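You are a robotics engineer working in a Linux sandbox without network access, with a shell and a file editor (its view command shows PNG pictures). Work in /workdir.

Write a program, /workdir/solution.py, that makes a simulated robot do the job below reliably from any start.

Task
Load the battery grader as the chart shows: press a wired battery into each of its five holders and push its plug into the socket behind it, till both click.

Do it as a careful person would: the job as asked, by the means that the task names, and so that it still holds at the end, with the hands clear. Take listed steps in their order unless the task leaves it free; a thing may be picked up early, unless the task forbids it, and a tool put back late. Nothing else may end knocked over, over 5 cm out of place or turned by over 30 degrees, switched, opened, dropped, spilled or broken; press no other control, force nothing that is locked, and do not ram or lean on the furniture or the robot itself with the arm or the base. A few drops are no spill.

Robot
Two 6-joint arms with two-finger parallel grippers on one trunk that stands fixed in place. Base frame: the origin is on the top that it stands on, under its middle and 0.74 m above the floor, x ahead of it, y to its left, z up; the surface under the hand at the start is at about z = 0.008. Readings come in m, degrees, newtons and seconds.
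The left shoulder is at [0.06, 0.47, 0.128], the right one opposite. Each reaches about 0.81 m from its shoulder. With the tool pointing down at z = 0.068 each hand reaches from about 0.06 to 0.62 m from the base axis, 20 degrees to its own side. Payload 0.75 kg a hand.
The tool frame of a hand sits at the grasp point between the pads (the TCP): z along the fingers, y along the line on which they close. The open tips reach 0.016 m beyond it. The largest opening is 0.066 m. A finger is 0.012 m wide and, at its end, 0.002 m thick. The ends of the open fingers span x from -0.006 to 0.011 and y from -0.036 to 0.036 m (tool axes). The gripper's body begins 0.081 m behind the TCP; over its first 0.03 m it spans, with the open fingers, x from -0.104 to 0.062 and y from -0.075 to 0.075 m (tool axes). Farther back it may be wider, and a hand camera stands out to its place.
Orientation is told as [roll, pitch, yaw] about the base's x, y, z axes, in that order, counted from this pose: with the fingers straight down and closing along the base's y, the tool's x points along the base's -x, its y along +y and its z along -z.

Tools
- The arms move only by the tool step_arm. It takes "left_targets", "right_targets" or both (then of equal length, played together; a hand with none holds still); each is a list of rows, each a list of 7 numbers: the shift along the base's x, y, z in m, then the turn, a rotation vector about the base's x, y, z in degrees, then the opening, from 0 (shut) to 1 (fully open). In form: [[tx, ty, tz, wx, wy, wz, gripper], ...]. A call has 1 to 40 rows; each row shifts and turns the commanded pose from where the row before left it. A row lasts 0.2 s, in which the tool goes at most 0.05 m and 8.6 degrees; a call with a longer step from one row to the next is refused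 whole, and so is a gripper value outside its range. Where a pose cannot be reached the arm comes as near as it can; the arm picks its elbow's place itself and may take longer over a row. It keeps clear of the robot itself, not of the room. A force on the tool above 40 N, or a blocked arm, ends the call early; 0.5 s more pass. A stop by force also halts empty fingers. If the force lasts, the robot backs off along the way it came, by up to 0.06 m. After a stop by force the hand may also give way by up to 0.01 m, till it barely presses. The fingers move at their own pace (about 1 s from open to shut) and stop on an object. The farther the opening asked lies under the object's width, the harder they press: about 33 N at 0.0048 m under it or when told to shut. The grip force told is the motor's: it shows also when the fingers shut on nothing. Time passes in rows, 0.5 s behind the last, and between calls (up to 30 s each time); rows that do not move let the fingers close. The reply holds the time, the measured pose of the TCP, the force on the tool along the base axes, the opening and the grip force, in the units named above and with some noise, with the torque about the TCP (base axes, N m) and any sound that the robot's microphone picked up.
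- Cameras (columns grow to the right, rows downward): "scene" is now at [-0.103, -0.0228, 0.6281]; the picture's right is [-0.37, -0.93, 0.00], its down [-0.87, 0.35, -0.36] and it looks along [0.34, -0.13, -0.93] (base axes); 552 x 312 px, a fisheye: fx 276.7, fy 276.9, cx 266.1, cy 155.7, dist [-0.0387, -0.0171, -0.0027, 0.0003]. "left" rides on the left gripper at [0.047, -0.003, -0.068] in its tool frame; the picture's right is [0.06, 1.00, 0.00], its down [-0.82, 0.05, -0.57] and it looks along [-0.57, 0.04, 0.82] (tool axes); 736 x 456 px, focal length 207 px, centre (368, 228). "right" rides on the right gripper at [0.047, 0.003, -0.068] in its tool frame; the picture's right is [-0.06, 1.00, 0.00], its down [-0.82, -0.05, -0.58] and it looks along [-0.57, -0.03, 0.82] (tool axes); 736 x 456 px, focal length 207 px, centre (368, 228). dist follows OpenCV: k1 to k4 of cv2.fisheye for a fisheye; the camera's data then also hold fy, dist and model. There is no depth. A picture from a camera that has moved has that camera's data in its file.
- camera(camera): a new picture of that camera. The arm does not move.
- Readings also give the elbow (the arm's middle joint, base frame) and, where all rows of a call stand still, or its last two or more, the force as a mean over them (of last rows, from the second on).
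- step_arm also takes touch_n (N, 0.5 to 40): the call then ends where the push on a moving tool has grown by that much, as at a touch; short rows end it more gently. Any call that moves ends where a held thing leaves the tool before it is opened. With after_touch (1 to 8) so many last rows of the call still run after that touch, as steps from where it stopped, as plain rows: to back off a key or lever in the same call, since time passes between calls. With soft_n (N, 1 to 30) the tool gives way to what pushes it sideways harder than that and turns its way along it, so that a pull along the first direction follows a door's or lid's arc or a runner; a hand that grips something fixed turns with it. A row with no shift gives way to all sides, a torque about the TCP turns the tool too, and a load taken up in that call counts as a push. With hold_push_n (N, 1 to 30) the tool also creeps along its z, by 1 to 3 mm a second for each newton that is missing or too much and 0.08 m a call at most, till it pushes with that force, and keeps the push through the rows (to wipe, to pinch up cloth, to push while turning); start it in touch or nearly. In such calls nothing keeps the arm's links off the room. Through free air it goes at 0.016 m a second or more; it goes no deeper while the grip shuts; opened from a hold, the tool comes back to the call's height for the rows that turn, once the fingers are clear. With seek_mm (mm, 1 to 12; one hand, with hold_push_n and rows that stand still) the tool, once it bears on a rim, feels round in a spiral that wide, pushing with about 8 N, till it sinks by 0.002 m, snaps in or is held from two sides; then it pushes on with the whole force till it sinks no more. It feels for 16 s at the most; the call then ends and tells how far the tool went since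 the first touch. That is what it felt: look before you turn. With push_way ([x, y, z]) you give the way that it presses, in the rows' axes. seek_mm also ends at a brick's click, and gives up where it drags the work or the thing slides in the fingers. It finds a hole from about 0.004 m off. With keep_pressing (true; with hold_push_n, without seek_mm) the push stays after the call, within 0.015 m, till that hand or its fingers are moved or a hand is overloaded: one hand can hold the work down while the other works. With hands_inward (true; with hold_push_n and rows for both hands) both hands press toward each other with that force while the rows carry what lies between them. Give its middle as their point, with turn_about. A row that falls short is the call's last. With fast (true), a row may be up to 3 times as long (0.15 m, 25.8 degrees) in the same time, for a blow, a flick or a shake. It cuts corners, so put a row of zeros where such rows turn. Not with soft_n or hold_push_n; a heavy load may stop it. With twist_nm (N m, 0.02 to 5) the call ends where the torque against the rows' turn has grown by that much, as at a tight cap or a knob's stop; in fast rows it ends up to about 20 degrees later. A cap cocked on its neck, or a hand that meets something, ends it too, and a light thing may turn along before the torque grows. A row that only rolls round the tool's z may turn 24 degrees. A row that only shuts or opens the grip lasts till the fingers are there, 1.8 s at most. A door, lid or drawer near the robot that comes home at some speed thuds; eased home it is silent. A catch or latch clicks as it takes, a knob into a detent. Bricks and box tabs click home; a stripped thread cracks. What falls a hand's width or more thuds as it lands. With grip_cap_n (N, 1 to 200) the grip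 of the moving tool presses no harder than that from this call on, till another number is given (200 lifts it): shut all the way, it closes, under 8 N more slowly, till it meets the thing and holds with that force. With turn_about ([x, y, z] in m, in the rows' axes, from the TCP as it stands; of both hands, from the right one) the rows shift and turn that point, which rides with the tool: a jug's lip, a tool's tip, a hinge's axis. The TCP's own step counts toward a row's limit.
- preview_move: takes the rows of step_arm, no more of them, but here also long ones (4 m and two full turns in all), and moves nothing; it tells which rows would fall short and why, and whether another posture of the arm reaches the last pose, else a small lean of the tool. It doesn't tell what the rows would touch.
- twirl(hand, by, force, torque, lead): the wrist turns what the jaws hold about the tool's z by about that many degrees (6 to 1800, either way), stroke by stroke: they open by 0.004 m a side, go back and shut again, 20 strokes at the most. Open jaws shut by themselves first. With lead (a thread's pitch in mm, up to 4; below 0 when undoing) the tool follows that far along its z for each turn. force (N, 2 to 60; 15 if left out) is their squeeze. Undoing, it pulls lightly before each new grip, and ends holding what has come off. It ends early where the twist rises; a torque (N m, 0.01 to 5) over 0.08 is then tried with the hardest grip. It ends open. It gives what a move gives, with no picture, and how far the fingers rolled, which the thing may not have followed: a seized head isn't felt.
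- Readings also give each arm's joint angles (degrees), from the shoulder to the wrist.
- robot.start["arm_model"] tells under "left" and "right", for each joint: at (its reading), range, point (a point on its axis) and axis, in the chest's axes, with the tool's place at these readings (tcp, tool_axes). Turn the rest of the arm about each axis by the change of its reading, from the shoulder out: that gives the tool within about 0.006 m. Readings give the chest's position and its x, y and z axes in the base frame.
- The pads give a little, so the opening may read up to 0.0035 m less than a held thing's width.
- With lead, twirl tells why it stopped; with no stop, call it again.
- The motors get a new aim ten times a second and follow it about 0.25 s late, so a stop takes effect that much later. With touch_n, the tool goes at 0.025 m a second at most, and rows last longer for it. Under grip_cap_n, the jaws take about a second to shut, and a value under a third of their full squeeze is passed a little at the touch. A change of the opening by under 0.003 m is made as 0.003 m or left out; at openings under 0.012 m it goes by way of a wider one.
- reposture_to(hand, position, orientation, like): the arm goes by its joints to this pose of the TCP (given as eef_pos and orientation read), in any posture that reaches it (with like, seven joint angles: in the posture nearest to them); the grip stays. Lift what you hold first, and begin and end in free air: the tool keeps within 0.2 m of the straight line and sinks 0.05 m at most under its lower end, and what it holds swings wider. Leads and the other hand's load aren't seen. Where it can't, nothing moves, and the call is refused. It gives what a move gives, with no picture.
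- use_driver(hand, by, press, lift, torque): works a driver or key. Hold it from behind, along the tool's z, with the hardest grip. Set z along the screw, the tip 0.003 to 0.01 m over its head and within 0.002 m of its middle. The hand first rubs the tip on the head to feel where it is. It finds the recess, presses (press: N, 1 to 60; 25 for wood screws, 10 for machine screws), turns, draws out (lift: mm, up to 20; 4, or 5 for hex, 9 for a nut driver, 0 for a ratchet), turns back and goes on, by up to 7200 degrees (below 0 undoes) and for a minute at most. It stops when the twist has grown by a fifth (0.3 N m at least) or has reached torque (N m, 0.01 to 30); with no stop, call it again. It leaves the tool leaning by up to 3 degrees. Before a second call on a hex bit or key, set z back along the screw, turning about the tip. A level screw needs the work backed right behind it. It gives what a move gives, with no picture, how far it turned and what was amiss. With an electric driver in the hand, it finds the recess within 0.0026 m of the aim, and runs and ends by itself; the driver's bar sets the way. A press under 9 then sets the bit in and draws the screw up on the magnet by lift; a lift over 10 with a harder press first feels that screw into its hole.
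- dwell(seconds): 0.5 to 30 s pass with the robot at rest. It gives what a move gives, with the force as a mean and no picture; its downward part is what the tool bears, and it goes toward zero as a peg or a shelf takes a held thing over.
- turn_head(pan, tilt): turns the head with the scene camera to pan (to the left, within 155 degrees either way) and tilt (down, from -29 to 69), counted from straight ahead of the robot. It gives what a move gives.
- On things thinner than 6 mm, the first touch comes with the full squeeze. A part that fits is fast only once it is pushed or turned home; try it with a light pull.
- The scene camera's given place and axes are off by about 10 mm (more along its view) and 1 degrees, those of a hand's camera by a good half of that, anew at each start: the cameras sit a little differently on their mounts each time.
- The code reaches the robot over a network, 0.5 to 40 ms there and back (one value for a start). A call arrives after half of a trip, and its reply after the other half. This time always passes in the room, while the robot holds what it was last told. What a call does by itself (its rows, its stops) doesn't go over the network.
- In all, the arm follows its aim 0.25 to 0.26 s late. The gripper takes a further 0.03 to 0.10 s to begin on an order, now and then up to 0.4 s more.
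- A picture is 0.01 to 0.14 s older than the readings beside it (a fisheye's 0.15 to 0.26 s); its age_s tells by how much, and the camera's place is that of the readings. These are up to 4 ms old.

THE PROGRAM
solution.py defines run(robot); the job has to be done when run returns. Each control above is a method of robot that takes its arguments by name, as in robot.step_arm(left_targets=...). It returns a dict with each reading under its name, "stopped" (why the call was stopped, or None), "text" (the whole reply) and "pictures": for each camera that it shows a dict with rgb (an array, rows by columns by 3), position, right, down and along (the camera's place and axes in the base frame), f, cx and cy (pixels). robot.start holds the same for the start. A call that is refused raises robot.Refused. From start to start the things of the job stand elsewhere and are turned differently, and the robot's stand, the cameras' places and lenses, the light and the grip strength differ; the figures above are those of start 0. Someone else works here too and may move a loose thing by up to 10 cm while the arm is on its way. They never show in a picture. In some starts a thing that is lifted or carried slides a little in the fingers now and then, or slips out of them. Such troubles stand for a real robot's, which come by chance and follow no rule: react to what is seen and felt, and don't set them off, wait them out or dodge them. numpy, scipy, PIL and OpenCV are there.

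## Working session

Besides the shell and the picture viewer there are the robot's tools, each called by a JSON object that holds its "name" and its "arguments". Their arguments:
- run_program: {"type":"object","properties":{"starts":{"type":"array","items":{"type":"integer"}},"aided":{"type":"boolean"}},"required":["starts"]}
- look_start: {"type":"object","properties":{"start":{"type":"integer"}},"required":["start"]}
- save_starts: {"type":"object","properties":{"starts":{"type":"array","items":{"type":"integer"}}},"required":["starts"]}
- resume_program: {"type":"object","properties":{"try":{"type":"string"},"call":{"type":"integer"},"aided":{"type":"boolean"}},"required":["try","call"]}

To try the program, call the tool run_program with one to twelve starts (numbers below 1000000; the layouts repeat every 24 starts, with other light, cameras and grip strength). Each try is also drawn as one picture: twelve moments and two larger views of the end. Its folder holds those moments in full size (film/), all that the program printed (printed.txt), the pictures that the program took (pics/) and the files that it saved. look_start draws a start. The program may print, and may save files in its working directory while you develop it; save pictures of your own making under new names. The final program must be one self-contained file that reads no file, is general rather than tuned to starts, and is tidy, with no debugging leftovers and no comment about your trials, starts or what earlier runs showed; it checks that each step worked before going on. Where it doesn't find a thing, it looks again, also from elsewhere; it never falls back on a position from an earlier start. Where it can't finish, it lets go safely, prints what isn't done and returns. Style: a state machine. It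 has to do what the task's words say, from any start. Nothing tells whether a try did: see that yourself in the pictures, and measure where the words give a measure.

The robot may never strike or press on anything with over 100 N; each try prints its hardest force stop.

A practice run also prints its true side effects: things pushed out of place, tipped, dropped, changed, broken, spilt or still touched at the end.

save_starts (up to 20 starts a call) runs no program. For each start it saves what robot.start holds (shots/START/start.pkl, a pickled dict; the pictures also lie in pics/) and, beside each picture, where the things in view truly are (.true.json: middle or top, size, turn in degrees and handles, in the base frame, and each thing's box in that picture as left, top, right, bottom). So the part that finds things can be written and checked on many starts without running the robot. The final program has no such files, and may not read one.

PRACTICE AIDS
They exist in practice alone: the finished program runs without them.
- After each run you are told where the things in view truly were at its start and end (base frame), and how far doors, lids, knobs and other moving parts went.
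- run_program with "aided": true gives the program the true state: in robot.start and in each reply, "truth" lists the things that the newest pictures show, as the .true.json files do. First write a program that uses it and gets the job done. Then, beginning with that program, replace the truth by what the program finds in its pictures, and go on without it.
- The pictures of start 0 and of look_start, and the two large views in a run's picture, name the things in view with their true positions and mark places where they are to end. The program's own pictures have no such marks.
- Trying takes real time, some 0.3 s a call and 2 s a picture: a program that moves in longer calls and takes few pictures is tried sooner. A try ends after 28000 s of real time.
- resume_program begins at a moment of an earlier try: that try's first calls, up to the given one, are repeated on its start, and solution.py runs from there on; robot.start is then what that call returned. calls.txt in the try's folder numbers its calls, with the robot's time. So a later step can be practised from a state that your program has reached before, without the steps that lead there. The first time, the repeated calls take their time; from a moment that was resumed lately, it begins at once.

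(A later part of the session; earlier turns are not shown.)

```bash
cd /workdir; cat src/a_head.py src/b_xplug.py
```

```text
"""Load the battery grader: a battery into each holder, its plug into the socket behind.

Lengths are in metres and angles in radians unless a name says otherwise. "World" is the
grader's frame: its origin lies on the bench under the middle holder, x points to the sockets.
"""
import re
from collections import Counter
from enum import Enum
from itertools import product

import cv2
import numpy as np
from scipy import ndimage
from scipy.spatial.transform import Rotation

DEG = np.pi / 180
MM = 0.001
AHEAD, DOWN = np.array([1.0, 0, 0]), np.array([0, 0, -1.0])
GRID = np.indices((5, 5, 5)).reshape(3, -1).T - 2.0

# The grader.
CHANNEL_Y = 0.066 * np.arange(2, -3, -1)
GRADER_X, GRADER_HALF_Y = (-0.057, 0.205), 0.179
PLATE_Z = 0.008
HOLDER_HALF = (0.0378, 0.0138)
HOLDER_Z = 0.011
PANEL_X = 0.1247
SOCKET_Z = 0.0335
TOP_Z = 0.059
MARK_HALF = (0.01365, 0.0101)
HOLE_HALF = (0.0048, 0.0029)

# A wired battery. The x axes of battery and plug point away from the battery's free end.
CELL_HALF = 0.0325
CELL_R = 0.009
LEAD_LENGTH = 0.144
PLUG_BODY = np.array([(0, -6, -4), (17, 6, 4)]) * MM
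PLUG_NOSE = np.array([(17, -4.3, -2.4), (24, 4.3, 2.4)]) * MM
NOSE_TIP = PLUG_NOSE[1] * (1, 0, 0)
ROOT_Z = 0.5 * MM

# The gripper, in the tool frame: the middle of the fingers' end edges, their largest opening,
# sections through a finger (z, least and greatest x, thickness), and corners of the body.
TIP = np.array([0.0035, 0.0, 0.016])
FULL_OPENING = 0.066
FINGER_SECTIONS = np.array([(16, -1.4, 8.5, 2), (-50, -27, 27, 29), (-81, -20, 20, 28)]) * MM
BODY_CORNERS = np.array([(30, 80, -78), (-30, 80, -78), (30, 80, -110), (62, 15, -58), (-104, 25, -85), (-104, 25, -130)]) * MM


# ---------------------------------------------------------------------------- geometry

def rot(vector):
    """Rotation matrix of a rotation vector."""
    return cv2.Rodrigues(np.asarray(vector, float))[0]


def rotvec(matrix):
    return Rotation.from_matrix(matrix[:3, :3]).as_rotvec()


def pose(turn=None, place=(0, 0, 0)):
    out = np.eye(4)
    if turn is not None:
        out[:3, :3] = turn
    out[:3, 3] = place
    return out


def inv(frame):
    return pose(frame[:3, :3].T, -frame[:3, :3].T @ frame[:3, 3])


def apply(frame, points):
    return np.asarray(points, float) @ frame[:3, :3].T + frame[:3, 3]


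def shifted(frame, x=0.0, y=0.0, z=0.0):
    return pose(frame[:3, :3], frame[:3, 3] + (x, y, z))


def nudged(frame, step):
    """The frame turned about its origin by step[:3] and shifted by step[3:], in outer axes."""
    return pose(rot(step[:3]) @ frame[:3, :3], frame[:3, 3] + step[3:])


def between(start, end):
    """The step that nudges start into end."""
    return np.r_[rotvec(end[:3, :3] @ start[:3, :3].T), end[:3, 3] - start[:3, 3]]


def flat_pose(place, yaw):
    return pose(rot((0, 0, yaw)), place)


def pointing(place, way):
    """The pose at place whose x axis runs along way, and whose y axis is level."""
    side = unit(np.cross((0, 0, 1), way))
    return pose(np.stack([unit(way), side, np.cross(unit(way), side)], axis=1), place)


def pitched(frame, angle):
    """The frame with its x axis raised by that angle."""
    return frame @ pose(rot((0, -angle, 0)))


def rolled(frame, angle):
    return frame @ pose(rot((angle, 0, 0)))


def reversed_pose(frame):
    return frame @ flat_pose((0, 0, 0), np.pi)


def heading(frame):
    return np.arctan2(frame[1, 0], frame[0, 0])


def wrap(angle):
    return (angle + np.pi) % (2 * np.pi) - np.pi


def unit(vectors):
    return vectors / np.maximum(np.linalg.norm(vectors, axis=-1, keepdims=True), 1e-12)


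def tip_pose(place, yaw=0.0, tilt=0.0, roll=0.0):
    """Tool pose with the fingertips at place, facing along yaw, the fingers tilted forward."""
    turn = rot((0, 0, yaw)) @ rot((roll, 0, 0)) @ rot((0, -tilt, 0)) @ np.diag([-1.0, 1.0, -1.0])
    return pose(turn, np.asarray(place, float) - turn @ TIP)


def tool_angles(tool):
    """Yaw, tilt and roll of a tool pose, as tip_pose takes them."""
    yaw, roll, pitch = Rotation.from_matrix(tool[:3, :3] * (-1, 1, -1)).as_euler("ZXY")
    return np.array([yaw, -pitch, roll])


def drawn_back(tool, gap):
    return tool @ pose(None, (0, 0, -gap))


def distance(a, b):
    """How far apart two poses are, seen from above."""
    return np.linalg.norm(a[:2, 3] - b[:2, 3])


def seat_pose(channel):
    """The pose of a battery that is home."""
    return flat_pose((0, CHANNEL_Y[channel], HOLDER_Z + CELL_R), 0)


def socket_pose(channel):
    """The pose of a plug that is home."""
    return flat_pose((PANEL_X - PLUG_BODY[1, 0], CHANNEL_Y[channel], SOCKET_Z), 0)


def ground(points, margin=0.0):
    """The height of the bench or of the loaded grader under world points, its parts grown by a margin."""
    x, y = points[..., 0], np.abs(points[..., 1])
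    grader = (x > GRADER_X[0] - margin) & (x < GRADER_X[1] + margin) & (y < GRADER_HALF_Y + margin)
    holder = (np.abs(x) < HOLDER_HALF[0] + margin) & (np.abs(y[..., None] - CHANNEL_Y).min(axis=-1) < HOLDER_HALF[1] + margin)
    return grader * np.select([x > PANEL_X - margin, holder], [TOP_Z, HOLDER_Z + 2 * CELL_R], PLATE_Z)


def sinking(points):
    """How deep the lowest of some points of a thing lies in the bench or the grader."""
    return np.maximum(np.max(ground(points, -5 * MM) - points[..., 2], axis=-1), 0)


def is_clear(tool, opening):
    """Whether the gripper keeps off the bench and the grader."""
    rings = np.array([[(x, opening / 2 + y, z) for x in (low, high) for y in (0, thick)] for z, low, high, thick in FINGER_SECTIONS])
    half = np.vstack([*np.linspace(rings[0], rings[1], 20), rings[2], BODY_CORNERS])
    points = apply(tool, np.vstack([half, half * (1, -1, 1)]))
    return bool(np.all(points[:, 2] > ground(points, 2.5 * MM) - 0.6 * MM))


def plug_samples():
    """Points on the plug's edges (place, direction, both faces' normals) and on its faces."""
    edges, faces, axes = [], [], np.eye(3)
    for box in (PLUG_BODY, PLUG_NOSE):
        middle, half = box.mean(axis=0), (box[1] - box[0]) / 2
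        for a, b, c in ((0, 1, 2), (1, 2, 0), (2, 0, 1)):
            run, first, second = axes[[a, b, c]] * half
            count = round(half[a] / (1.3 * MM))
            for u, v in ((1, 1), (1, -1), (-1, 1), (-1, -1)):
                corner = middle + u * first + v * second
                if box is PLUG_BODY or corner[0] > box[0, 0] + MM:
                    edges += [np.r_[corner + t * run, axes[a], u * axes[b], v * axes[c]]
                              for t in 0.7 * np.linspace(-1, 1, count)]
                inward = (0.5 * (u * first + v * second) + (box is PLUG_NOSE and a > 0) * axes[0] * 1.2 * MM)
                faces += [middle + side * run + inward for side in (1, -1)]
    return np.array(edges, np.float32), np.array(faces, np.float32)


PLUG_EDGES, PLUG_FACES = plug_samples()
PLUG_CORNERS = np.array([corner for box in (PLUG_BODY, PLUG_NOSE) for corner in product(*box.T)])
PLUG_TAIL = np.float32([(-1, 0, 0), (-2.5, 0, 0), (-4, 0, 0)]) * MM


def unhidden(points, eyes, front=np.inf):
    """For each eye, which of the points in the plug's frame the plug does not hide, nor a socket beyond `front`."""
    rays = 1 / (eyes[:, None] - points + 1e-9)
    free = points[:, 0] < front
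    for low, high in np.float32([PLUG_BODY, PLUG_NOSE]):
        near, far = (low + 1e-5 - points) * rays, (high - 1e-5 - points) * rays
        free = free & (np.maximum(np.minimum(near, far).max(axis=2), 0) > np.maximum(near, far).min(axis=2))
    return free


class PlugSight:
    """Tells how well poses of a plug agree with one picture."""

    def __init__(self, view, blur):
        self.view = view
        white = np.percentile(grey(view.smooth), 90)
        level = cv2.GaussianBlur(view.rgb[..., 1:].mean(axis=2), (0, 0), blur) / white
        self.slopes = np.dstack(np.gradient(level)[::-1]).astype(np.float32) * blur
        colour = np.maximum(np.abs(redness(view.smooth)), np.abs(blueness(view.smooth) + 0.07))
        pale = np.clip((grey(view.smooth) / white - 0.2) / 0.15, 0, 1) * np.clip((0.25 - colour) / 0.1, 0, 1)
        lead = lead_odds(view)[..., 1]
        plain = ~view.cover & (ndimage.maximum_filter(lead, 5) <= 0)
        self.layers = np.dstack([pale, lead, ~view.cover, plain]).astype(np.float32)

    def scores(self, turns, places, front=np.inf):
        camera = self.view.camera
        eyes = np.einsum("nij,ni->nj", turns, camera[:3, 3] - places).astype(np.float32)
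        turns, places = camera[:3, :3].T @ turns, (places - camera[:3, 3]) @ camera[:3, :3]

        def project(points):
            return np.clip(self.view.pixels(points @ turns.transpose(0, 2, 1) + places[:, None]), -9, 9999).astype(np.float32)

        def read(layers, grid):
            return cv2.remap(layers, grid[..., 0], grid[..., 1], cv2.INTER_LINEAR)

        points = PLUG_EDGES[:, :3]
        grid = project(points)
        run = project(points + MM * PLUG_EDGES[:, 3:6]) - grid
        size = np.linalg.norm(run, axis=2) + 1e-6
        slope = read(self.slopes, grid)
        across = np.abs(slope[..., 0] * run[..., 1] - slope[..., 1] * run[..., 0]) / size
        along = np.abs(np.sum(slope * run, axis=2)) / size
        rays = unit(eyes[:, None] - points)
        facing = np.minimum(*(np.sum(rays * PLUG_EDGES[:, i:i + 3], axis=2) for i in (6, 9)))
        weight = unhidden(points, eyes, front) * read(self.layers, grid)[..., 3] * np.where(facing > 0, np.minimum(facing / 0.3, 1), 1)
        total = np.sum(weight * size * (np.log((across + 0.008) / (along + 0.008)) + 0.3 * np.log1p(across / 0.008) - 0.4), axis=1)
        total *= np.maximum(places[:, 2], 0.05) / (self.view.focal[0] * MM)
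        grid = project(PLUG_FACES)
        pale, _, open_, _ = read(self.layers, grid).transpose(2, 0, 1)
        rough = np.log1p(np.linalg.norm(read(self.slopes, grid), axis=2) / 0.03)
        total -= np.sum(unhidden(PLUG_FACES, eyes, front) * open_ * (3 * (1 - pale) + rough), axis=1)
        return total + 2 * np.sum(unhidden(PLUG_TAIL, eyes) * read(self.layers, project(PLUG_TAIL))[..., 1], axis=1)


def fit_plug(sights, guess, spread, count=900):
    """The plug's pose that suits the pictures best, by a cross-entropy search, and its score.

    `sights` holds the pictures at each blur. `spread` is the doubt of the guess: turns about the
    plug's middle and shifts, in its own axes.
    """
    random = np.random.default_rng(0)
    middle = PLUG_BODY.mean(axis=0)
    steps = random.normal(size=(3 * count, 6))
    for blur, pictures in sights.items():
        for _ in range(3):
            turns = Rotation.from_rotvec(steps[:, :3] * spread[:3]).as_matrix()
            places = apply(guess, middle + steps[:, 3:] * spread[3:] - turns @ middle)
            turns = guess[:3, :3] @ turns
            scores = sum(sight.scores(turns, places) for sight in pictures)
            depths = sinking(PLUG_CORNERS @ turns.transpose(0, 2, 1) + places[:, None])
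            best = np.argsort(np.sum(steps ** 2, axis=1) + len(pictures) * (depths / MM) ** 2 - scores)[:40]
            elite = steps[best]
            scatter = random.multivariate_normal(np.zeros(6), np.cov(elite.T) / 3 + (0.04 * blur) ** 2 * np.eye(6), count)
            steps = np.vstack([elite, elite[np.arange(count) % 40] + scatter])
    return pose(turns[best[0]], places[best[0]]), scores[best[0]]


def sights_of(views, blurs):
    return {blur: [PlugSight(view, blur) for view in views] for blur in blurs}


def plug_gap(views, home):
    """How far a plug stands out of its socket, and its score."""
    gaps = np.arange(-3, 10, 0.5) * MM
    places = apply(home, np.array(list(product(-gaps, (-0.6 * MM, 0, 0.6 * MM), (0,)))))
    turns = np.tile(home[:3, :3], (len(places), 1, 1))
    scores = sum(PlugSight(view, 1).scores(turns, places, PLUG_NOSE[0, 0] + MM / 10).reshape(-1, 3).max(axis=1) for view in views)
    return gaps[np.argmax(scores)], scores.max()


def held_plug_outline(eye):
    """The edges of a plug between the fingers: its tip before a socket's mark or hole, the lead's root, the rear face's sides."""
    (_, wide, high), corner = PLUG_BODY[1], PLUG_NOSE[1]
    tip = corner * (1, -0.75, 1), corner * (1, 0.75, 1), DOWN
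    return sampled([(*tip, YELLOW, 14), (*tip, DARK, 8), ((0, -1.6 * MM, ROOT_Z), (0, 1.6 * MM, ROOT_Z), -DOWN, DARK, 6)]
                   + [((0, side * wide, -0.4 * high), (0, side * wide, 0.8 * high), (0, side, 0), WHITE, 5) for side in (1, -1)])


def locate_plug(views, traces):
    """The pose and score of the plug at the far end of a lead, and the trace that leads to it."""
    lead = traces[0][0]
    around = apply(pointing(lead[-1], lead[-1] - lead[-6]), MM * GRID[::6] * (7, 5, 5) + (0.008, 0, 0))
    views = sorted(views, key=lambda view: np.linalg.norm(view.camera[:3, 3] - lead[-1]) - view.shows(around).mean())[:3]
    coarse, fine = sights_of(views, (1.6,)), sights_of(views, (1.3, 0.8))
    spread = np.r_[25 * DEG, 16 * DEG, 16 * DEG, 3 * MM, 2 * MM, 2 * MM]
    leads = [lead[:-2], lead[:-4]] + [trace[0] for trace in traces[:5]]
    fits = [(*fit_plug(coarse, rolled(pointing(lead[-1], lead[-1] - lead[-4]), roll * DEG), spread, 250), lead)
            for lead in leads for roll in (0, 60, -60)]
    fits = [(*fit_plug(fine, plug, spread / 2, 500), lead) for plug, _, lead in sorted(fits, key=lambda fit: -fit[1])[:3]]
    return max(fits, key=lambda fit: fit[1])


def belongs(views, plug, lead):
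    """Whether the lead that leaves a plug, followed backward, is the traced one."""
    back = trace_lead(views, reversed_pose(plug) @ pose(None, -CELL_HALF * AHEAD))[0][0]
    return np.linalg.norm(back[:30, None] - lead, axis=2).min(axis=1).mean() < 0.02
```

```bash
cd /workdir; cat src/c_arm.py
```

```text
# ---------------------------------------------------------------------------- arms

STIFFNESS = np.array([85.0, 240.0, 125.0, 65.0, 115.0, 30.0])  # of the joints, in N m per radian
BLOCKED_N, FIRM_N = 16, 22


def sounds_in(reply):
    return re.findall(r"heard: (.*)", reply.get("text", ""))


class Chain:
    """The kinematics of an arm, in the base frame."""

    def __init__(self, model, chest):
        self.used = [i for i, (low, high) in enumerate(model["range"]) if high > low]
        self.axes = unit(np.array(model["axis"])[self.used]) @ chest[:3, :3].T
        self.points = apply(chest, np.array(model["point"])[self.used])
        self.zero = np.array(model["at"])[self.used] * DEG
        self.limits = np.array(model["range"])[self.used] * DEG
        turn = Rotation.from_matrix(np.array(model["tool_axes"]).T).as_matrix()
        self.tool = chest @ pose(turn, model["tcp"])
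        self.shoulder = self.points[1]
        self.wrist = apply(inv(self.tool), self.points[4])
        self.length = np.linalg.norm(np.diff(self.points[[1, 2, 4]], axis=0), axis=1).sum()

    def forward(self, joints, point=None):
        """The tool's pose, and how each joint nudges it (or a point of it)."""
        frame, axes, points = np.eye(4), [], []
        for axis, place, angle in zip(self.axes, self.points, joints - self.zero):
            axes.append(frame[:3, :3] @ axis)
            points.append(apply(frame, place))
            turn = rot(axis * angle)
            frame = frame @ pose(turn, place - turn @ place)
        frame = frame @ self.tool
        point = frame[:3, 3] if point is None else apply(frame, point)
        return frame, np.hstack([axes, np.cross(axes, point - np.array(points))]).T

    def inverse(self, target, joints):
        """The joint angles for a tool pose in the posture of `joints`, or None."""
        for _ in range(30):
            frame, jacobian = self.forward(joints)
            miss = between(frame, target)
            if np.abs(miss).max() < 2e-5:
                return joints
            step = np.linalg.solve(jacobian.T @ jacobian + 1e-6 * np.eye(6), jacobian.T @ miss)
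            joints = joints + step / max(1, np.abs(step).max() / 0.4)
        return None

    def solve(self, target):
        """The joint angles for a tool pose in the arm's usual posture, or None."""
        if self.stretch(target) > 1:
            return None
        joints = self.zero.copy()
        was, goal = (apply(frame, self.wrist) - self.points[0] for frame in (self.tool, target))
        joints[0] += wrap(np.arctan2(goal[1], goal[0]) - np.arctan2(was[1], was[0])) * self.axes[0][2]
        frame, jacobian = self.forward(joints)
        was, goal = frame[:, 1], target[:, 1]
        joints[5] += (np.arctan2(goal[1], goal[0]) - np.arctan2(was[1], was[0])) * np.sign(jacobian[2, 5])
        joints = self.inverse(target, wrap(joints))
        return None if joints is None else wrap(joints)

    def stretch(self, frame):
        """How much of the arm's length the tool pose takes."""
        return np.linalg.norm(apply(frame, self.wrist) - self.shoulder) / self.length

    def allows(self, joints, margin=3 * DEG):
        return bool(np.all((joints > self.limits[:, 0] + margin) & (joints < self.limits[:, 1] - margin)))


class Slack:
    """How far each joint rests behind its aim: its sag, plus or minus its friction. A Kalman filter."""

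    def __init__(self):
        self.state = np.c_[np.zeros(6), (0.28, 0.6, 0.42, 0.2, 0.12, 0.15)] * DEG
        self.doubt = np.tile(np.diag(np.square((1.0 * DEG, 0.1 * DEG))), (6, 1, 1))

    def lead(self, way):
        return self.state[:, 0] + way * self.state[:, 1]

    def rest(self, joints, aims):
        """Where the joints come to rest for each of these aims, for a few likely frictions."""
        friction = self.state[:, 1] + np.array([-0.07, 0, 0.07])[:, None, None] * DEG
        return np.clip(joints, aims - self.state[:, 0] - friction, aims - self.state[:, 0] + friction)

    def learn(self, lag, moved, travel):
        """Take in the lag after a move in free air; `travel` is the largest turn of a joint."""
        self.doubt += np.diag(np.square((0.02 * DEG + 0.05 * travel, 0.01 * DEG + 0.002 * min(travel, 0.4))))
        for joint, (sag, friction) in enumerate(self.state):
            stuck = abs(moved[joint]) < 0.025 * DEG
            slope = np.array([1, np.sign(lag[joint] - sag if stuck else moved[joint])])
            surprise = lag[joint] + stuck * slope[1] * 0.1 * DEG - slope @ (sag, friction)
            if stuck and surprise * slope[1] < 0:
                continue
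            spread = self.doubt[joint] @ slope
            gain = spread / (slope @ spread + (0.12 * DEG) ** 2)
            self.state[joint] += gain * surprise
            self.doubt[joint] -= np.outer(gain, spread)
        self.state[:, 1] = np.clip(self.state[:, 1], 0.08 * DEG, 1.3 * DEG)


class Hand:
    """An arm with its gripper and camera, moved and read in the world frame.

    The readings are off by the joints' zero errors and by the camera's mount. These and the
    robot's place are estimated from every picture of the grader, by a Kalman filter.
    """

    def __init__(self, robot, side):
        self.robot, self.side, self.reply = robot, side, robot.start
        start = robot.start
        chest = pose(Rotation.from_matrix(np.array(start["chest axes"]).T).as_matrix(), start["chest position"])
        self.chain = Chain(start["arm_model"][side], chest)
        self.command, self.opening = self.reading(), FULL_OPENING
        self.mount = inv(self.reading()) @ View(start["pictures"][side]).told
        self.stand = np.eye(4)
        self.zeros = np.zeros(6)
        self.trim = np.eye(4)
        self.doubt = np.diag(np.square(np.r_[np.array([0.5, 0.5, 0.6, 2.5, 2.5, 3.0]) * DEG,
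                                             3 * DEG, 0.03, 0.03, 1 * MM, [0.5 * DEG] * 3]))
        self.slack = Slack()
        self.sounds = []
        self.misses = []

    # Readings.

    def value(self, name):
        return self.reply[f"{self.side}_{name}"]

    def reading(self):
        turn = Rotation.from_euler("xyz", self.value("orientation"), degrees=True).as_matrix()
        return pose(turn @ np.diag([-1.0, 1.0, -1.0]), self.value("eef_pos"))

    def joints(self):
        """The joint angles, to the finer steps of the tool's reading."""
        coarse = np.array(self.value("joint angles"))[self.chain.used] * DEG
        frame, jacobian = self.chain.forward(coarse)
        weights = np.array([1 / (0.1 * DEG)] * 3 + [1 / (0.15 * MM)] * 3)
        rows = np.vstack([jacobian * weights[:, None], np.eye(6) / (0.1 * DEG)])
        miss = np.r_[between(frame, self.reading()) * weights, np.zeros(6)]
        return coarse + np.linalg.lstsq(rows, miss, rcond=None)[0]

    def clicked(self):
        return any(word in sound for sound in self.sounds for word in ("snap", "click"))

    def force(self):
        return self.stand[:3, :3] @ self.value("force")

    def tool(self):
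        """Where the tool truly is."""
        return self.stand @ self.chain.forward(self.joints() + self.zeros)[0] @ self.trim

    def tip(self):
        return apply(self.tool(), TIP)

    def joints_for(self, target):
        """The joint readings at which the tool truly is at target, or None."""
        joints = self.chain.solve(inv(self.stand) @ target @ inv(self.trim))
        if joints is None or not self.chain.allows(joints - self.zeros):
            return None
        return joints - self.zeros

    def stretch(self, target):
        return self.chain.stretch(inv(self.stand) @ target @ inv(self.trim))

    # Pictures.

    def look(self):
        reply = self.robot.camera(camera=self.side)
        self.sounds += sounds_in(reply)
        view = View(reply["pictures"][self.side])
        view.camera = self.tool() @ self.mount
        view.cover = finger_cover(view, self.mount, self.value("width"))
        return view

    def look_from(self, target):
        """A picture from a world pose, or from as near as the arm's length allows; None if it can't go."""
        toward = apply(self.stand, self.chain.shoulder) - apply(target, self.chain.wrist)
        excess = max(self.stretch(target) - 0.95, 0) * self.chain.length
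        target = shifted(target, *(1.2 * excess * unit(toward * (1, 1, 0))))
        if not (self.reaches(target) and self.move(target)):
            return None
        view = self.look()
        self.find_grader(view)
        return view

    def find_mount(self, view):
        """Find the camera's place on the hand from the open fingers. True if that worked."""
        outline = finger_outline(self.value("width"))
        spread = [0.5 * DEG] * 3 + [0.008] * 3
        shifts = 0.007 * (np.indices((3, 3, 3)).reshape(3, -1).T - 1)
        fits = [Fit(view, outline, self.mount, pose(None, shift), spread, (16, 8, 4, 2, 2), TIP)
                for shift in shifts]
        best = max(fits, key=lambda fit: fit.count)
        if best.count >= 46:
            self.mount = inv(best.pose) @ self.mount
        return best.count >= 46

    def find_grader(self, view, guess=None, reaches=(6, 3, 2)):
        """Correct the hand's pose by the grader in a picture. True if it was seen well enough."""
        camera = view.camera if guess is None else guess
        spread = np.r_[[1 * DEG] * 3, [3 * MM] * 3] * (1 if guess is None else 4)
        fit = Fit(view, grader_outline, camera, np.eye(4), spread, reaches, camera[:3, 3])
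        self.last_fit = fit
        if fit.count < 25:
            return False
        view.camera = inv(fit.pose) @ camera
        self._learn(view.camera, np.linalg.inv(fit.information))
        return True

    def _learn(self, camera, noise):
        joints = self.joints()
        noise = noise + np.diag(np.square([0.25 * DEG] * 3 + [0.8 * MM] * 3))
        self.trim = np.eye(4)
        turn = self.stand[:3, :3]
        frame, jacobian = self.chain.forward(joints + self.zeros, self.mount[:3, 3])
        tool = self.stand @ frame
        expected = tool @ self.mount
        slopes = np.zeros((6, 13))
        slopes[:, :6] = np.vstack([turn @ jacobian[:3], turn @ jacobian[3:]])
        slopes[:, 6] = np.r_[0, 0, 1, np.cross((0, 0, 1), expected[:3, 3] - self.stand[:3, 3])]
        slopes[3:, 7:10] = np.eye(3)
        lever = expected[:3, 3] - apply(tool, TIP)
        slopes[:, 10:] = np.vstack([tool[:3, :3], np.cross(tool[:3, :3].T, lever).T])
        gain = self.doubt @ slopes.T @ np.linalg.inv(slopes @ self.doubt @ slopes.T + noise)
        self.surprise = between(expected, camera)
        change = gain @ self.surprise
        self.doubt = self.doubt - gain @ slopes @ self.doubt
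        self.zeros = self.zeros + change[:6]
        self.stand = nudged(self.stand, np.r_[0, 0, change[6:10]])
        self.mount = pose(rot(change[10:]), TIP - rot(change[10:]) @ TIP) @ self.mount
        self.trim = inv(self.tool()) @ camera @ inv(self.mount)

    # Moves.

    def grip_value(self):
        return float(np.clip(self.opening / FULL_OPENING, 0, 1))

    def rows(self, frames, pace):
        """Rows that take the commanded pose through frames, `pace` m a row at the most."""
        rows, last = [], self.command
        grip = self.grip_value()
        for frame in frames:
            step = between(last, frame)
            count = int(np.ceil(max(1, np.linalg.norm(step[3:]) / pace, np.linalg.norm(step[:3]) / (8.4 * DEG))))
            rows += [[*map(float, step[3:] / count), *map(float, step[:3] / count / DEG), grip]] * count
            last = frame
        return rows

    def send(self, frames, pace=0.048, **options):
        """Command the tool through base frames. False if it was stopped or fell short."""
        rows = self.rows(frames, pace)
        for first in range(0, len(rows), 40):
            self.reply = self.robot.step_arm(**{f"{self.side}_targets": rows[first:first + 40]}, **options)
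            self.sounds += sounds_in(self.reply)
            if self.reply["stopped"] or "out of reach" in self.reply["text"]:
                self.command = self.reading()
                return False
        self.command = frames[-1]
        return True

    def path(self, targets, pace):
        """Joint readings, a row apart, on straight lines through world poses; None if out of reach."""
        path, last = [], self.joints()
        for target in targets:
            joints = self.joints_for(target)
            if joints is None:
                return None
            frames = [self.chain.forward(last + t * (joints - last))[0] for t in np.linspace(0, 1, 5)]
            turn = max(np.linalg.norm(between(a, b)[:3]) for a, b in zip(frames, frames[1:]))
            start, shift = frames[0][:3, 3], frames[-1][:3, 3] - frames[0][:3, 3]
            count = int(max(np.linalg.norm(shift) / pace, 4 * turn / (7 * DEG))) + 1
            for t in np.arange(1, count + 1) / count:
                curved = last + t * (joints - last)
                straight = self.chain.inverse(pose(self.chain.forward(curved)[0][:3, :3], start + t * shift), curved)
                path.append(curved if straight is None else straight)
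            last = joints
        return path

    def can_link(self, targets):
        """Whether the joints lead through these world poses without a flip."""
        last = None
        for target in targets:
            joints = self.joints_for(target) if self.stretch(target) < 0.965 else None
            if joints is None or joints[4] < 15 * DEG or last is not None and np.abs(joints - last).max() > 150 * DEG:
                return False
            last = joints
        return True

    def reaches(self, *targets):
        """Whether the arm can go through these world poses from where it is."""
        path = self.path(targets, 0.1) if max(map(self.stretch, targets)) < 0.97 else None
        if path is None:
            return False
        keep = np.unique(np.linspace(len(path) - 1, 0, 36).round().astype(int))
        frames = [self.command] + [self.chain.forward(path[i])[0] for i in keep]
        steps = [between(a, b) for a, b in zip(frames, frames[1:])]
        rows = [[*map(float, step[3:]), *map(float, step[:3] / DEG), self.grip_value()] for step in steps]
        try:
            return "every row is in reach" in self.robot.preview_move(**{f"{self.side}_targets": rows})["text"]
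        except self.robot.Refused:
            return False

    def follow(self, path, **options):
        """Take the joints along a path, leading each by its lag, and come to rest."""
        before = last = self.joints()
        frames, way = [], np.zeros(6)
        for joints in path:
            way = np.where(np.abs(joints - last) > 0.02 * DEG, np.sign(joints - last), way)
            aim = joints + self.slack.lead(way)
            frames.append(self.chain.forward(aim)[0])
            last = joints
        if not self.send(frames + frames[-1:] * (1 if len(path) == 1 else 2), **options):
            return False
        return self._came_to_rest(aim, before, way if len(path) > 1 else None)

    def _came_to_rest(self, aim, before, way=None):
        """Learn from the lag that a move has left. False if something is in the hand's way."""
        if np.linalg.norm(self.force()) > BLOCKED_N:
            return False
        now = self.joints()
        self.slack.learn(aim - now, now - before if way is None else way, np.abs(now - before).max())
        return True

    def move(self, *targets, pace=0.04, **options):
        """Take the tool through world poses in free air. False if that didn't work."""
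        path = self.path(targets, pace)
        return path is not None and self.follow(path, **options)

    def off_line(self, target, point, way):
        """How far a point of the tool is short of a world pose, and how it misses the line that leads there."""
        miss = apply(target, point) - apply(self.tool(), point)
        return miss @ way, miss - (miss @ way) * way

    def stepped(self, command, step):
        return shifted(command, *(self.stand[:3, :3].T @ step))

    def approach(self, target, point, way, run_up):
        """Bring a point of the tool to a world pose along a straight line. False if that didn't work.

        The run-up takes up the joints' friction, and the small steps after it turn no joint back.
        """
        for _ in range(3):
            if not all(self.move(shifted(target, *(-back * way)), pace=0.015) for back in (run_up + 0.008, run_up)):
                return False
            for _ in range(12):
                short, aside = self.off_line(target, point, way)
                size = np.linalg.norm(aside)
                if short < 0.8 * MM:
                    break
                step = min(short, 2 * MM) * way + (size / 2 if size < 1.5 * MM else min(size, 2 * MM)) * unit(aside)
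                if not self.send([self.stepped(self.command, step)] * 2):
                    return False
            if short < 2 * MM and size < 1.2 * MM:
                return True
        return short < 2 * MM and size < 2.5 * MM

    def press(self, target, point, way, forces, stay=False):
        """Push a point of the tool along `way` to a world pose, with one force after the other. True at a click.

        The arm is far softer in some directions than in others. So it aims only a little ahead,
        and the force comes from leading each joint by the torque that it has to give.
        A click is followed by one last, firm push.
        """
        command, aimed = self.command, self.off_line(target, point, way)[0]
        self.sounds.clear()
        for force in forces:
            clicked = self.clicked()
            force = FIRM_N * way if clicked else force
            short, aside = self.off_line(target, point, way)
            step = aimed - np.clip(short - 1.5 * MM, 0, max(aimed, 0))
            command, aimed = self.stepped(command, step * way + 0.4 * aside * (force @ way < 2)), aimed - step
            joints = self.joints()
            aim = self.chain.inverse(command, joints)
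            torques = self.chain.forward(joints, point)[1][3:].T @ self.stand[:3, :3].T @ force
            if aim is None or not self.send([self.chain.forward(aim + torques / STIFFNESS)[0]] * 2):
                break
            TRAIL.append(trail(self, target, point, way, force))
            if clicked:
                break
        if not stay:
            self.relax()
        return self.clicked()

    def relax(self):
        """Stop pushing, and stay."""
        self.send([self.chain.forward(self.joints() + self.slack.lead(0))[0]] * 2, 0.015)

    def creep(self, target, weights=(1, 1, 1)):
        """Bring the fingertips closer to those of a world pose by a pure shift, which jitters least."""
        before = self.joints()
        aim = self.chain.inverse(self.command, before)
        slopes = self.stand[:3, :3] @ self.chain.forward(before, TIP)[1].reshape(2, 3, 6)
        per_shift = np.linalg.inv(self.chain.forward(before)[1])[:, 3:]
        turn = between(self.tool(), target)[:3]
        miss = apply(target, TIP) - self.tip()
        shift = self.stand[:3, :3].T @ miss
        for size in (4 * MM, 1.5 * MM, 0.5 * MM, 0.15 * MM):
            shifts = shift + size * GRID
            moved = self.slack.rest(before, aim + shifts @ per_shift.T) - before
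            cost = (np.sum(((moved @ slopes[1].T - miss) * weights) ** 2, axis=-1)
                    + np.sum((0.03 * (moved @ slopes[0].T - turn)) ** 2, axis=-1)).mean(axis=0)
            shift = shifts[np.argmin(cost)]
        return self.send([shifted(self.command, *shift)] * 2) and self._came_to_rest(aim + per_shift @ shift, before)

    def settle(self, target, tolerance=0.6 * MM, tries=6):
        """Move to a world pose and correct until the fingertips are there. False if they aren't near."""
        miss = np.inf
        for _ in range(tries):
            if not (self.creep(target) if miss < 3 * MM else self.move(target, pace=0.015)):
                return False
            miss = np.linalg.norm(self.tip() - apply(target, TIP))
            self.misses.append(miss)
            if miss < tolerance:
                break
        return miss < 3 * tolerance

    def grip(self, opening, **options):
        self.opening = opening
        self.send([self.command], **options)
        return self.value("width")
```

```bash
cd /workdir; cat src/b_vision.py src/b_wlead.py
```

```text
# ---------------------------------------------------------------------------- pictures

class View:
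    """A picture with its lens, and the colour layers that the edge fits use."""

    def __init__(self, picture):
        self.rgb = np.asarray(picture["rgb"], np.float32)
        self.focal = np.array([picture["f"], picture.get("fy", picture["f"])])
        self.centre = np.array([picture["cx"], picture["cy"]]) - 0.5
        self.fisheye = picture.get("dist") if picture.get("model") == "fisheye" else None
        axes = np.stack([picture[name] for name in ("right", "down", "along")], axis=1)
        self.told = pose(Rotation.from_matrix(axes).as_matrix(), picture["position"])
        self.camera = None
        self.cover = np.zeros(self.rgb.shape[:2], bool)
        self.smooth = cv2.GaussianBlur(self.rgb, (0, 0), 0.7)

    def pixels(self, points):
        """Where points of the camera's frame show in the picture."""
        flat = points[..., :2] / np.maximum(points[..., 2:], 1e-4)
        if self.fisheye is not None:
            radius = np.maximum(np.linalg.norm(flat, axis=-1, keepdims=True), 1e-9)
            angle = np.arctan(radius)
            bend = 1 + sum(k * angle ** (2 * i + 2) for i, k in enumerate(self.fisheye))
            flat = flat * angle * bend / radius
        return flat * self.focal + self.centre

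    def colours(self, pixels):
        """The colours at a grid of pixel positions; black outside of the picture."""
        grid = np.clip(pixels, -9, 9999).astype(np.float32)
        return cv2.remap(self.smooth, grid[..., 0], grid[..., 1], cv2.INTER_LINEAR)

    def contains(self, pixels, margin=3):
        size = np.array(self.rgb.shape[1::-1])
        return np.all((pixels > margin) & (pixels < size - 1 - margin), axis=-1)

    def shows(self, points):
        """Which world points lie in the picture and not behind the fingers."""
        pixels = self.pixels(apply(inv(self.camera), points))
        inside = self.contains(pixels)
        columns, rows = np.moveaxis((pixels * inside[..., None]).astype(int), -1, 0)
        return inside & ~self.cover[rows, columns]

    def plan(self, middle, half, height, step):
        """The level plane at that height as seen from above, and the place of each pixel."""
        xs, ys = (m + np.arange(-h, h + step / 2, step) for m, h in zip(middle, half))
        places = np.stack(np.meshgrid(xs, ys, indexing="ij"), axis=-1)
        points = np.dstack([places, np.full(places.shape[:2], height)])
        return self.colours(self.pixels(apply(inv(self.camera), points))), places


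def grey(rgb):
    return rgb.mean(axis=-1)


def blueness(rgb):
    return (rgb[..., 2] - rgb[..., 0]) / (grey(rgb) + 20)


def yellowness(rgb):
    return ((rgb[..., 0] + rgb[..., 1]) / 2 - rgb[..., 2]) / (grey(rgb) + 20)


def redness(rgb):
    return (rgb[..., 0] - rgb[..., 1]) / (grey(rgb) + 20)


# Kinds of edges: colour weights that rise outward, and a test of the colours inside and outside.
DARK, YELLOW, BLUE, WHITE, SHADED_YELLOW = range(5)
EDGE_WEIGHTS = np.array([[1 / 3, 1 / 3, 1 / 3], [-0.5, -0.5, 1], [1, 0, -1], [-0.2, -0.3, -0.5], [-0.5, -0.5, 1]])
EDGE_TESTS = (
    lambda inside, outside: (grey(inside) < 0.7 * grey(outside)) & (blueness(inside) < 0.35),
    lambda inside, outside: (yellowness(inside) > 0.4) & (grey(outside) > 0.7 * grey(inside)),
    lambda inside, outside: (blueness(inside) > 0.4) & (blueness(outside) < 0.6 * blueness(inside)),
    lambda inside, outside: grey(inside) > grey(outside) + 4,
    lambda inside, outside: yellowness(inside) > np.maximum(yellowness(outside), 0.12) + 0.15,
)


def sampled(segments):
    """Edge points with direction, outward side and kind, from (from, to, outward, kind, count)."""
    rows = [np.r_[np.add(a, t * np.subtract(b, a)), np.subtract(b, a), outward, kind]
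            for a, b, outward, kind, count in segments for t in (np.arange(count) + 0.5) / count]
    return np.array(rows)


def find_edges(view, edges, seen, reach):
    """Look across each edge point for its edge: which were found, where, and the normals."""
    points = apply(seen, edges[:, :3])
    here = view.pixels(points)
    along, outward = (view.pixels(points + 1e-4 * unit(edges[:, i:i + 3]) @ seen[:3, :3].T) - here
                      for i in (3, 6))
    along = unit(along)
    normal = along[:, ::-1] * (1, -1)
    normal *= np.where(np.sum(normal * outward, axis=1) < 0, -1, 1)[:, None]
    kind = edges[:, 9].astype(int)
    offsets = np.arange(-reach - 2.5, reach + 2.6, 0.5)
    line = here[:, None] + normal[:, None] * offsets[:, None]
    strips = [view.colours(line + side * along[:, None]) for side in (-1, 0, 1)]
    colours = sum(strips) / 3
    level = np.einsum("nkc,nc->nk", colours, EDGE_WEIGHTS[kind])
    rise = level[:, 2:] - level[:, :-2]
    before, peak, after = rise[:, 3:-5], rise[:, 4:-4], rise[:, 5:-3]
    crosswise = np.einsum("nkc,nc->nk", strips[2] - strips[0], EDGE_WEIGHTS[kind])[:, 5:-5] / 2
    good = (peak >= before) & (peak > after) & (peak > 2.5) & (np.abs(crosswise) < 0.6 * peak + 1)
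    for index, test in enumerate(EDGE_TESTS):
        rows = kind == index
        good[rows] &= test(colours[rows, 1:-9], colours[rows, 9:-1])
    best = np.argmax(good * peak / (1 + (offsets[5:-5] / reach) ** 2), axis=1)
    pick = np.arange(len(best)), best
    bend = np.minimum(before[pick] - 2 * peak[pick] + after[pick], -1e-6)
    offset = offsets[5:-5][best] + np.clip(0.25 * (before[pick] - after[pick]) / bend, -0.5, 0.5)
    found = good[pick] & (points[:, 2] > 0.015) & view.contains(here, reach / 2 + 3)
    return found, here + normal * offset[:, None], normal


class Fit:
    """A model laid onto its edges in a picture.

    The model's frame is given in a reference frame, in which the camera stands at `camera`.
    `spread` holds the doubt of the guess, as standard deviations of a nudge in the model's axes.
    """

    def __init__(self, view, outline, camera, guess, spread, reaches, pivot=(0, 0, 0)):
        start = inv(camera) @ guess
        prior = np.diag(1 / np.square(spread))
        step = np.zeros(6)
        for reach in reaches:
            seen = start @ self._motion(step, pivot)
            edges = outline(inv(seen)[:3, 3])
            found, target, normal = find_edges(view, edges, seen, reach)
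            points, target, normal = edges[found, :3], target[found], normal[found]
            scale = max(reach / 5, 0.4)
            for _ in range(4):
                seen = start @ self._motion(step, pivot)
                local = apply(seen, points)
                miss = np.sum((view.pixels(local) - target) * normal, axis=1)
                lateral = normal * view.focal / local[:, 2:]
                depth = -np.sum(lateral * local[:, :2], axis=1) / local[:, 2]
                slope = np.c_[lateral, depth] @ seen[:3, :3]
                jacobian = np.c_[np.cross(points - pivot, slope), slope]
                weight = 1 / (1 + (miss / scale) ** 2) / (1.5 * scale) ** 2
                self.information = jacobian.T @ (jacobian * weight[:, None]) + prior
                step -= np.linalg.solve(self.information, jacobian.T @ (weight * miss) + prior @ step)
        self.step = step
        self.pose = guess @ self._motion(step, pivot)
        self.matched = edges[found][np.abs(miss) < 0.8]
        self.count = len(self.matched)
        self.doubt = np.sqrt(np.diag(np.linalg.inv(self.information)))

    @staticmethod
    def _motion(step, pivot):
        turn = rot(step[:3])
        return pose(turn, pivot + step[3:] - turn @ pivot)


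def grader_outline(eye):
    """The outlines of the holders' bases, of the sockets' yellow marks and of their holes."""
    half_x, half_y = HOLDER_HALF
    segments = []
    for y in CHANNEL_Y:
        for side in (1, -1):
            edge = y + side * half_y
            z = PLATE_Z if side * (eye[1] - edge) > 0 else HOLDER_Z
            segments.append(((-0.018, edge, z), (0.018, edge, z), (0, side, 0), DARK, 7))
            end = side * half_x
            if side * (eye[0] - end) > 0:
                segments.append(((end, y - 0.011, PLATE_Z), (end, y + 0.011, PLATE_Z), (side, 0, 0), DARK, 6))
            for (wide, high), kind, count in ((MARK_HALF, YELLOW, 5), (HOLE_HALF, DARK, 2)):
                for sense in (np.array([0, 1, 0]), np.array([0, 0, 1])):
                    middle = np.array([PANEL_X, y, SOCKET_Z]) + side * sense * (0, wide, high)
                    run = 0.75 * (1 - sense) * (0, wide, high)
                    segments.append((middle - run, middle + run, side * sense, kind, count))
    return sampled(segments)


def finger_lines(width):
    """For each finger at that opening, in the tool frame: its inner, end and outer edge."""
    lines = np.array([[(-1.4, -0.2, 16.2), (-13.0, 3.0, -14.3)], [(-1.4, -0.2, 16.2), (8.5, -0.2, 16.0)],
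                      [(8.5, 1.4, 16.0), (12.9, 9.9, -4.2)]]) * MM + (0, width / 2, 0)
    return lines, lines * (1, -1, 1)


def finger_outline(width):
    segments = []
    for side, lines in zip((1, -1), finger_lines(width)):
        for (a, b), outward, count in zip(lines, ((0, -side, 0), (0, -side, 0), (1, side, 0)), (12, 6, 10)):
            segments.append((a + 0.12 * (b - a), b - 0.12 * (b - a), outward, DARK, count))
    edges = sampled(segments)
    return lambda eye: edges


def finger_cover(view, mount, width):
    """The part of a hand's picture that its own fingers hide."""
    cover = np.zeros(view.rgb.shape[:2], np.uint8)
    for lines in finger_lines(width):
        inner, _, outer = view.pixels(apply(inv(mount), lines))
        far = [line[0] + 2000 * unit(line[1] - line[0]) for line in (inner, outer)]
        cv2.fillConvexPoly(cover, np.round([far[0], inner[0], outer[0], far[1]]).astype(np.int32), 1)
    return cv2.dilate(cover, np.ones((5, 5), np.uint8)) > 0


def cell_outline(eye):
    """The outline of a battery as seen from eye."""
    toward = np.arctan2(eye[2], eye[1])
    spread = np.arccos(min(CELL_R / np.hypot(eye[1], eye[2]), 0.99))
    axis = np.array([1.0, 0, 0])
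    segments = []
    for side in (1, -1):
        angle = toward + side * spread
        out = np.array([0, np.cos(angle), np.sin(angle)])
        segments.append((CELL_R * out - 0.029 * axis, CELL_R * out + 0.029 * axis, out, BLUE, 20))
        facing = side * eye[0] > CELL_HALF
        for angle in toward + np.pi * facing + np.linspace(-1, 1, 9):
            out = np.array([0, np.cos(angle), np.sin(angle)])
            rim = (CELL_R - 0.0003) * out + side * (CELL_HALF - 0.0003) * axis
            run = 1e-4 * np.cross(axis, out)
            segments.append((rim - run, rim + run, out if facing else side * axis, BLUE, 1))
    return sampled(segments)


def blobs(mask, places):
    """Middle, direction, length and width of each patch of a plan's mask."""
    labels, count = ndimage.label(mask)
    found = []
    for index, box in enumerate(ndimage.find_objects(labels)):
        points = places[box][labels[box] == index + 1]
        if len(points) > 12:
            values, vectors = np.linalg.eigh(np.cov(points.T))
            width, length = np.sqrt(12 * np.maximum(values, 0))
            found.append((points.mean(axis=0), np.arctan2(vectors[1, 1], vectors[0, 1]), length, width))
    return found


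def find_cells(view, middle, half, step, height=CELL_R):
    """Level poses of the batteries that show around a place, each either way round."""
    rgb, places = view.plan(middle, half, height, step)
    blue = np.clip((blueness(rgb) - 0.3) / 0.3, 0, 1)
    count = int(0.045 / step)
    offsets = (np.indices((2 * count + 1,) * 2).transpose(1, 2, 0) - count) * step
    yaws = np.arange(-90, 90, 6) * DEG
    kernels = []
    for yaw in yaws:
        along, across = np.abs(offsets @ rot((0, 0, yaw))[:2, :2]).transpose(2, 0, 1)
        inside = (along < 0.03) & (across < 0.007)
        around = (along < 0.043) & (across < 0.018) & ((along > 0.036) | (across > 0.012))
        kernels.append(inside / inside.sum() - 0.7 * around / around.sum())
    cells = []
    while len(cells) < 8:
        scores = np.array([cv2.filter2D(blue, -1, kernel) for kernel in kernels])
        turn, *peak = np.unravel_index(np.argmax(scores), scores.shape)
        if scores.max() < 0.5:
            break
        cells.append(flat_pose((*places[tuple(peak)], height), yaws[turn]))
        along, across = np.abs((places - cells[-1][:2, 3]) @ cells[-1][:2, :2]).transpose(2, 0, 1)
        blue[(along < 0.036) & (across < 0.01)] = 0
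    return cells


def find_holder_row(view, middle, half):
    """Middle, yaw and apparent scale of the row of five holders in view.camera's frame, or None."""
    rgb, places = view.plan(middle, half, HOLDER_Z, 1.5 * MM)
    level = grey(rgb)
    dark = (level > 0) & (level < 0.55 * ndimage.maximum_filter(ndimage.uniform_filter(level, 5), 25))
    spots = np.array([b[0] for b in blobs(dark & (blueness(rgb) < 0.35), places)
                      if 0.06 < b[2] < 0.105 and 0.02 < b[3] < 0.048]).reshape(-1, 2)
    best = None
    for first in spots:
        for last in spots:
            span = first - last
            scale = np.linalg.norm(span) / np.ptp(CHANNEL_Y)
            if not 0.85 < scale < 1.18 or span[1] < 2 * abs(span[0]):
                continue
            row = last + np.linspace(0, 1, 5)[:, None] * span
            miss = np.linalg.norm(row[:, None] - spots, axis=2).min(axis=1).max()
            beside = view.colours(view.pixels(apply(inv(view.camera), np.c_[
                row - (0.05 * scale, 0), np.full(5, PLATE_Z)])[None]))
            if miss < 0.008 and np.median(grey(beside)) > 50 and (best is None or row[2, 0] < best[0][0]):
                best = row[2], np.arctan2(-span[0], span[1]), scale
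    return best


def righted(camera, row):
    """The camera's world pose that puts a row of holders, seen from `camera`, where it belongs."""
    middle, yaw, scale = row
    world = inv(flat_pose((*middle, HOLDER_Z), yaw)) @ camera
    return pose(world[:3, :3], world[:3, 3] / scale + (0, 0, HOLDER_Z))



LEAD_STEPS = 36
LEAD_STEP = LEAD_LENGTH / LEAD_STEPS
BENDS = np.array([(0.0, 0.0)] + [(angle * np.cos(turn), angle * np.sin(turn))
                                 for ring, angle in enumerate(np.array([7, 15, 27, 43, 62]) * DEG)
                                 for turn in (np.arange(8) + ring / 2) * np.pi / 4])


def lead_odds(view):
    """For each pixel, the log odds that a red lead runs there, high up and low down; zero where it may be hidden."""
    level = np.clip(100 * redness(view.smooth) + 100, 0, 255)
    ridge = np.maximum(level - np.maximum(cv2.medianBlur(level.astype(np.uint8), 21), 100), 0) / 100
    odds = np.log(0.3 + 3 * ridge / (ridge + 0.3))
    blue = ndimage.maximum_filter(blueness(view.smooth), 3) > 0.4
    return np.dstack([np.where(hidden, 0, odds) for hidden in (view.cover, view.cover | blue & (odds < 0))]).astype(np.float32)


def read_at(view, odds, points):
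    """The log odds of a lead at a grid of world points; zero outside of the picture."""
    grid = np.clip(view.pixels(apply(inv(view.camera), points)), -9, 9999).astype(np.float32)
    high, low = cv2.remap(odds, grid[..., 0], grid[..., 1], cv2.INTER_LINEAR).transpose(2, 0, 1)
    return np.where(points[..., 2] > HOLDER_Z + 2 * CELL_R, high, low)


def root_odds(views, cell):
    """The mean log odds that a lead leaves a battery's +x end."""
    stubs = apply(cell, MM * GRID[GRID[:, 0] == 0][:, None] + np.outer(CELL_HALF + MM * np.arange(1.5, 6), AHEAD))
    odds = [read_at(view, lead_odds(view), stubs) for view in views]
    return np.max(np.mean(np.sum(odds, axis=0) / np.maximum(np.count_nonzero(odds, axis=0), 1), axis=1))


def trace_lead(views, cell):
    """Follow the lead from a battery's +x end through several pictures, by a beam search.

    Gives the best trace of each likely length, the best of all first: its points, and the mean
    log odds of a step in one picture.
    """
    layers = [lead_odds(view) for view in views]
    places = apply(cell, (CELL_HALF, 0, 0) + 1.5 * MM * GRID[GRID[:, 0] == 0])
    ways = np.tile(cell[:3, 0], (len(places), 1))
    scores, trails = np.zeros(len(places)), places[:, None]
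    traces = []
    for step in range(1, LEAD_STEPS + 6):
        bends = BENDS * (1.4 if step < 5 else 1)
        across = unit(np.cross(ways, (0.01, 0.02, 1)))
        aside = bends[:, :1] * across[:, None] + bends[:, 1:] * np.cross(ways, across)[:, None]
        angle = np.linalg.norm(bends, axis=1)
        turned = np.cos(angle)[:, None] * ways[:, None] + np.sinc(angle / np.pi)[:, None] * aside
        ends = places[:, None] + LEAD_STEP * turned
        odds = [sum(read_at(view, layer, ends - back * turned) for back in (0, LEAD_STEP / 2)) / 2
                for view, layer in zip(views, layers)]
        seen = np.count_nonzero(odds, axis=0)
        mean = np.sum(odds, axis=0) / np.maximum(seen, 2) - 0.25 * (seen == 0)
        local = apply(inv(cell), ends)
        inside = (np.abs(local[..., 0]) < CELL_HALF) & (np.linalg.norm(local[..., 1:], axis=2) < CELL_R - 1.5 * MM)
        sunk = ends[..., 2] < ground(ends, -5 * MM) - 3 * MM
        total = (scores[:, None] + mean + 0.5 * np.minimum(np.min(odds, axis=0), 0) - inside - 2 * sunk
                 - np.log1p((np.linalg.norm(BENDS, axis=1) / (25 * DEG)) ** 2)).ravel()
        order = np.argsort(-total)[:6000]
        ends, turned = ends.reshape(-1, 3), turned.reshape(-1, 3)
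        bins = np.round(np.c_[ends[order] / (1.2 * MM), turned[order] * 2]).astype(np.int64) @ 1000 ** np.arange(6)
        keep = order[np.sort(np.unique(bins, return_index=True)[1])[:600]]
        places, ways, scores = ends[keep], turned[keep], total[keep]
        trails = np.concatenate([trails[keep // len(BENDS)], places[:, None]], axis=1)
        if step >= LEAD_STEPS - 2:
            traces.append((trails[0], scores[0] / (step + 1)))
    return sorted(traces, key=lambda trace: -trace[1] * len(trace[0]))


def lone_pieces(views, lead):
    """The pieces of a lead that have no other lead close beside them, from its far end back: (length up to it, pose)."""
    layers = [lead_odds(view) for view in views]
    beside = MM * np.array([[(x, side * y, z) for x in (-4, 0, 4)] for side in (1, -1) for y in (6, 7.5, 9, 10.5) for z in (-5, -2.5, 0)])
    pieces = []
    for index in range(len(lead) - 5, 8, -2):
        piece = pointing(lead[index], lead[index + 2] - lead[index - 2])
        odds = np.mean([read_at(view, layer, apply(piece, beside)) for view, layer in zip(views, layers)], axis=0)
        if odds.mean(axis=1).max() < 0:
            pieces.append((index * LEAD_LENGTH / max(len(lead) - 1, LEAD_STEPS), piece))
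    return pieces
```

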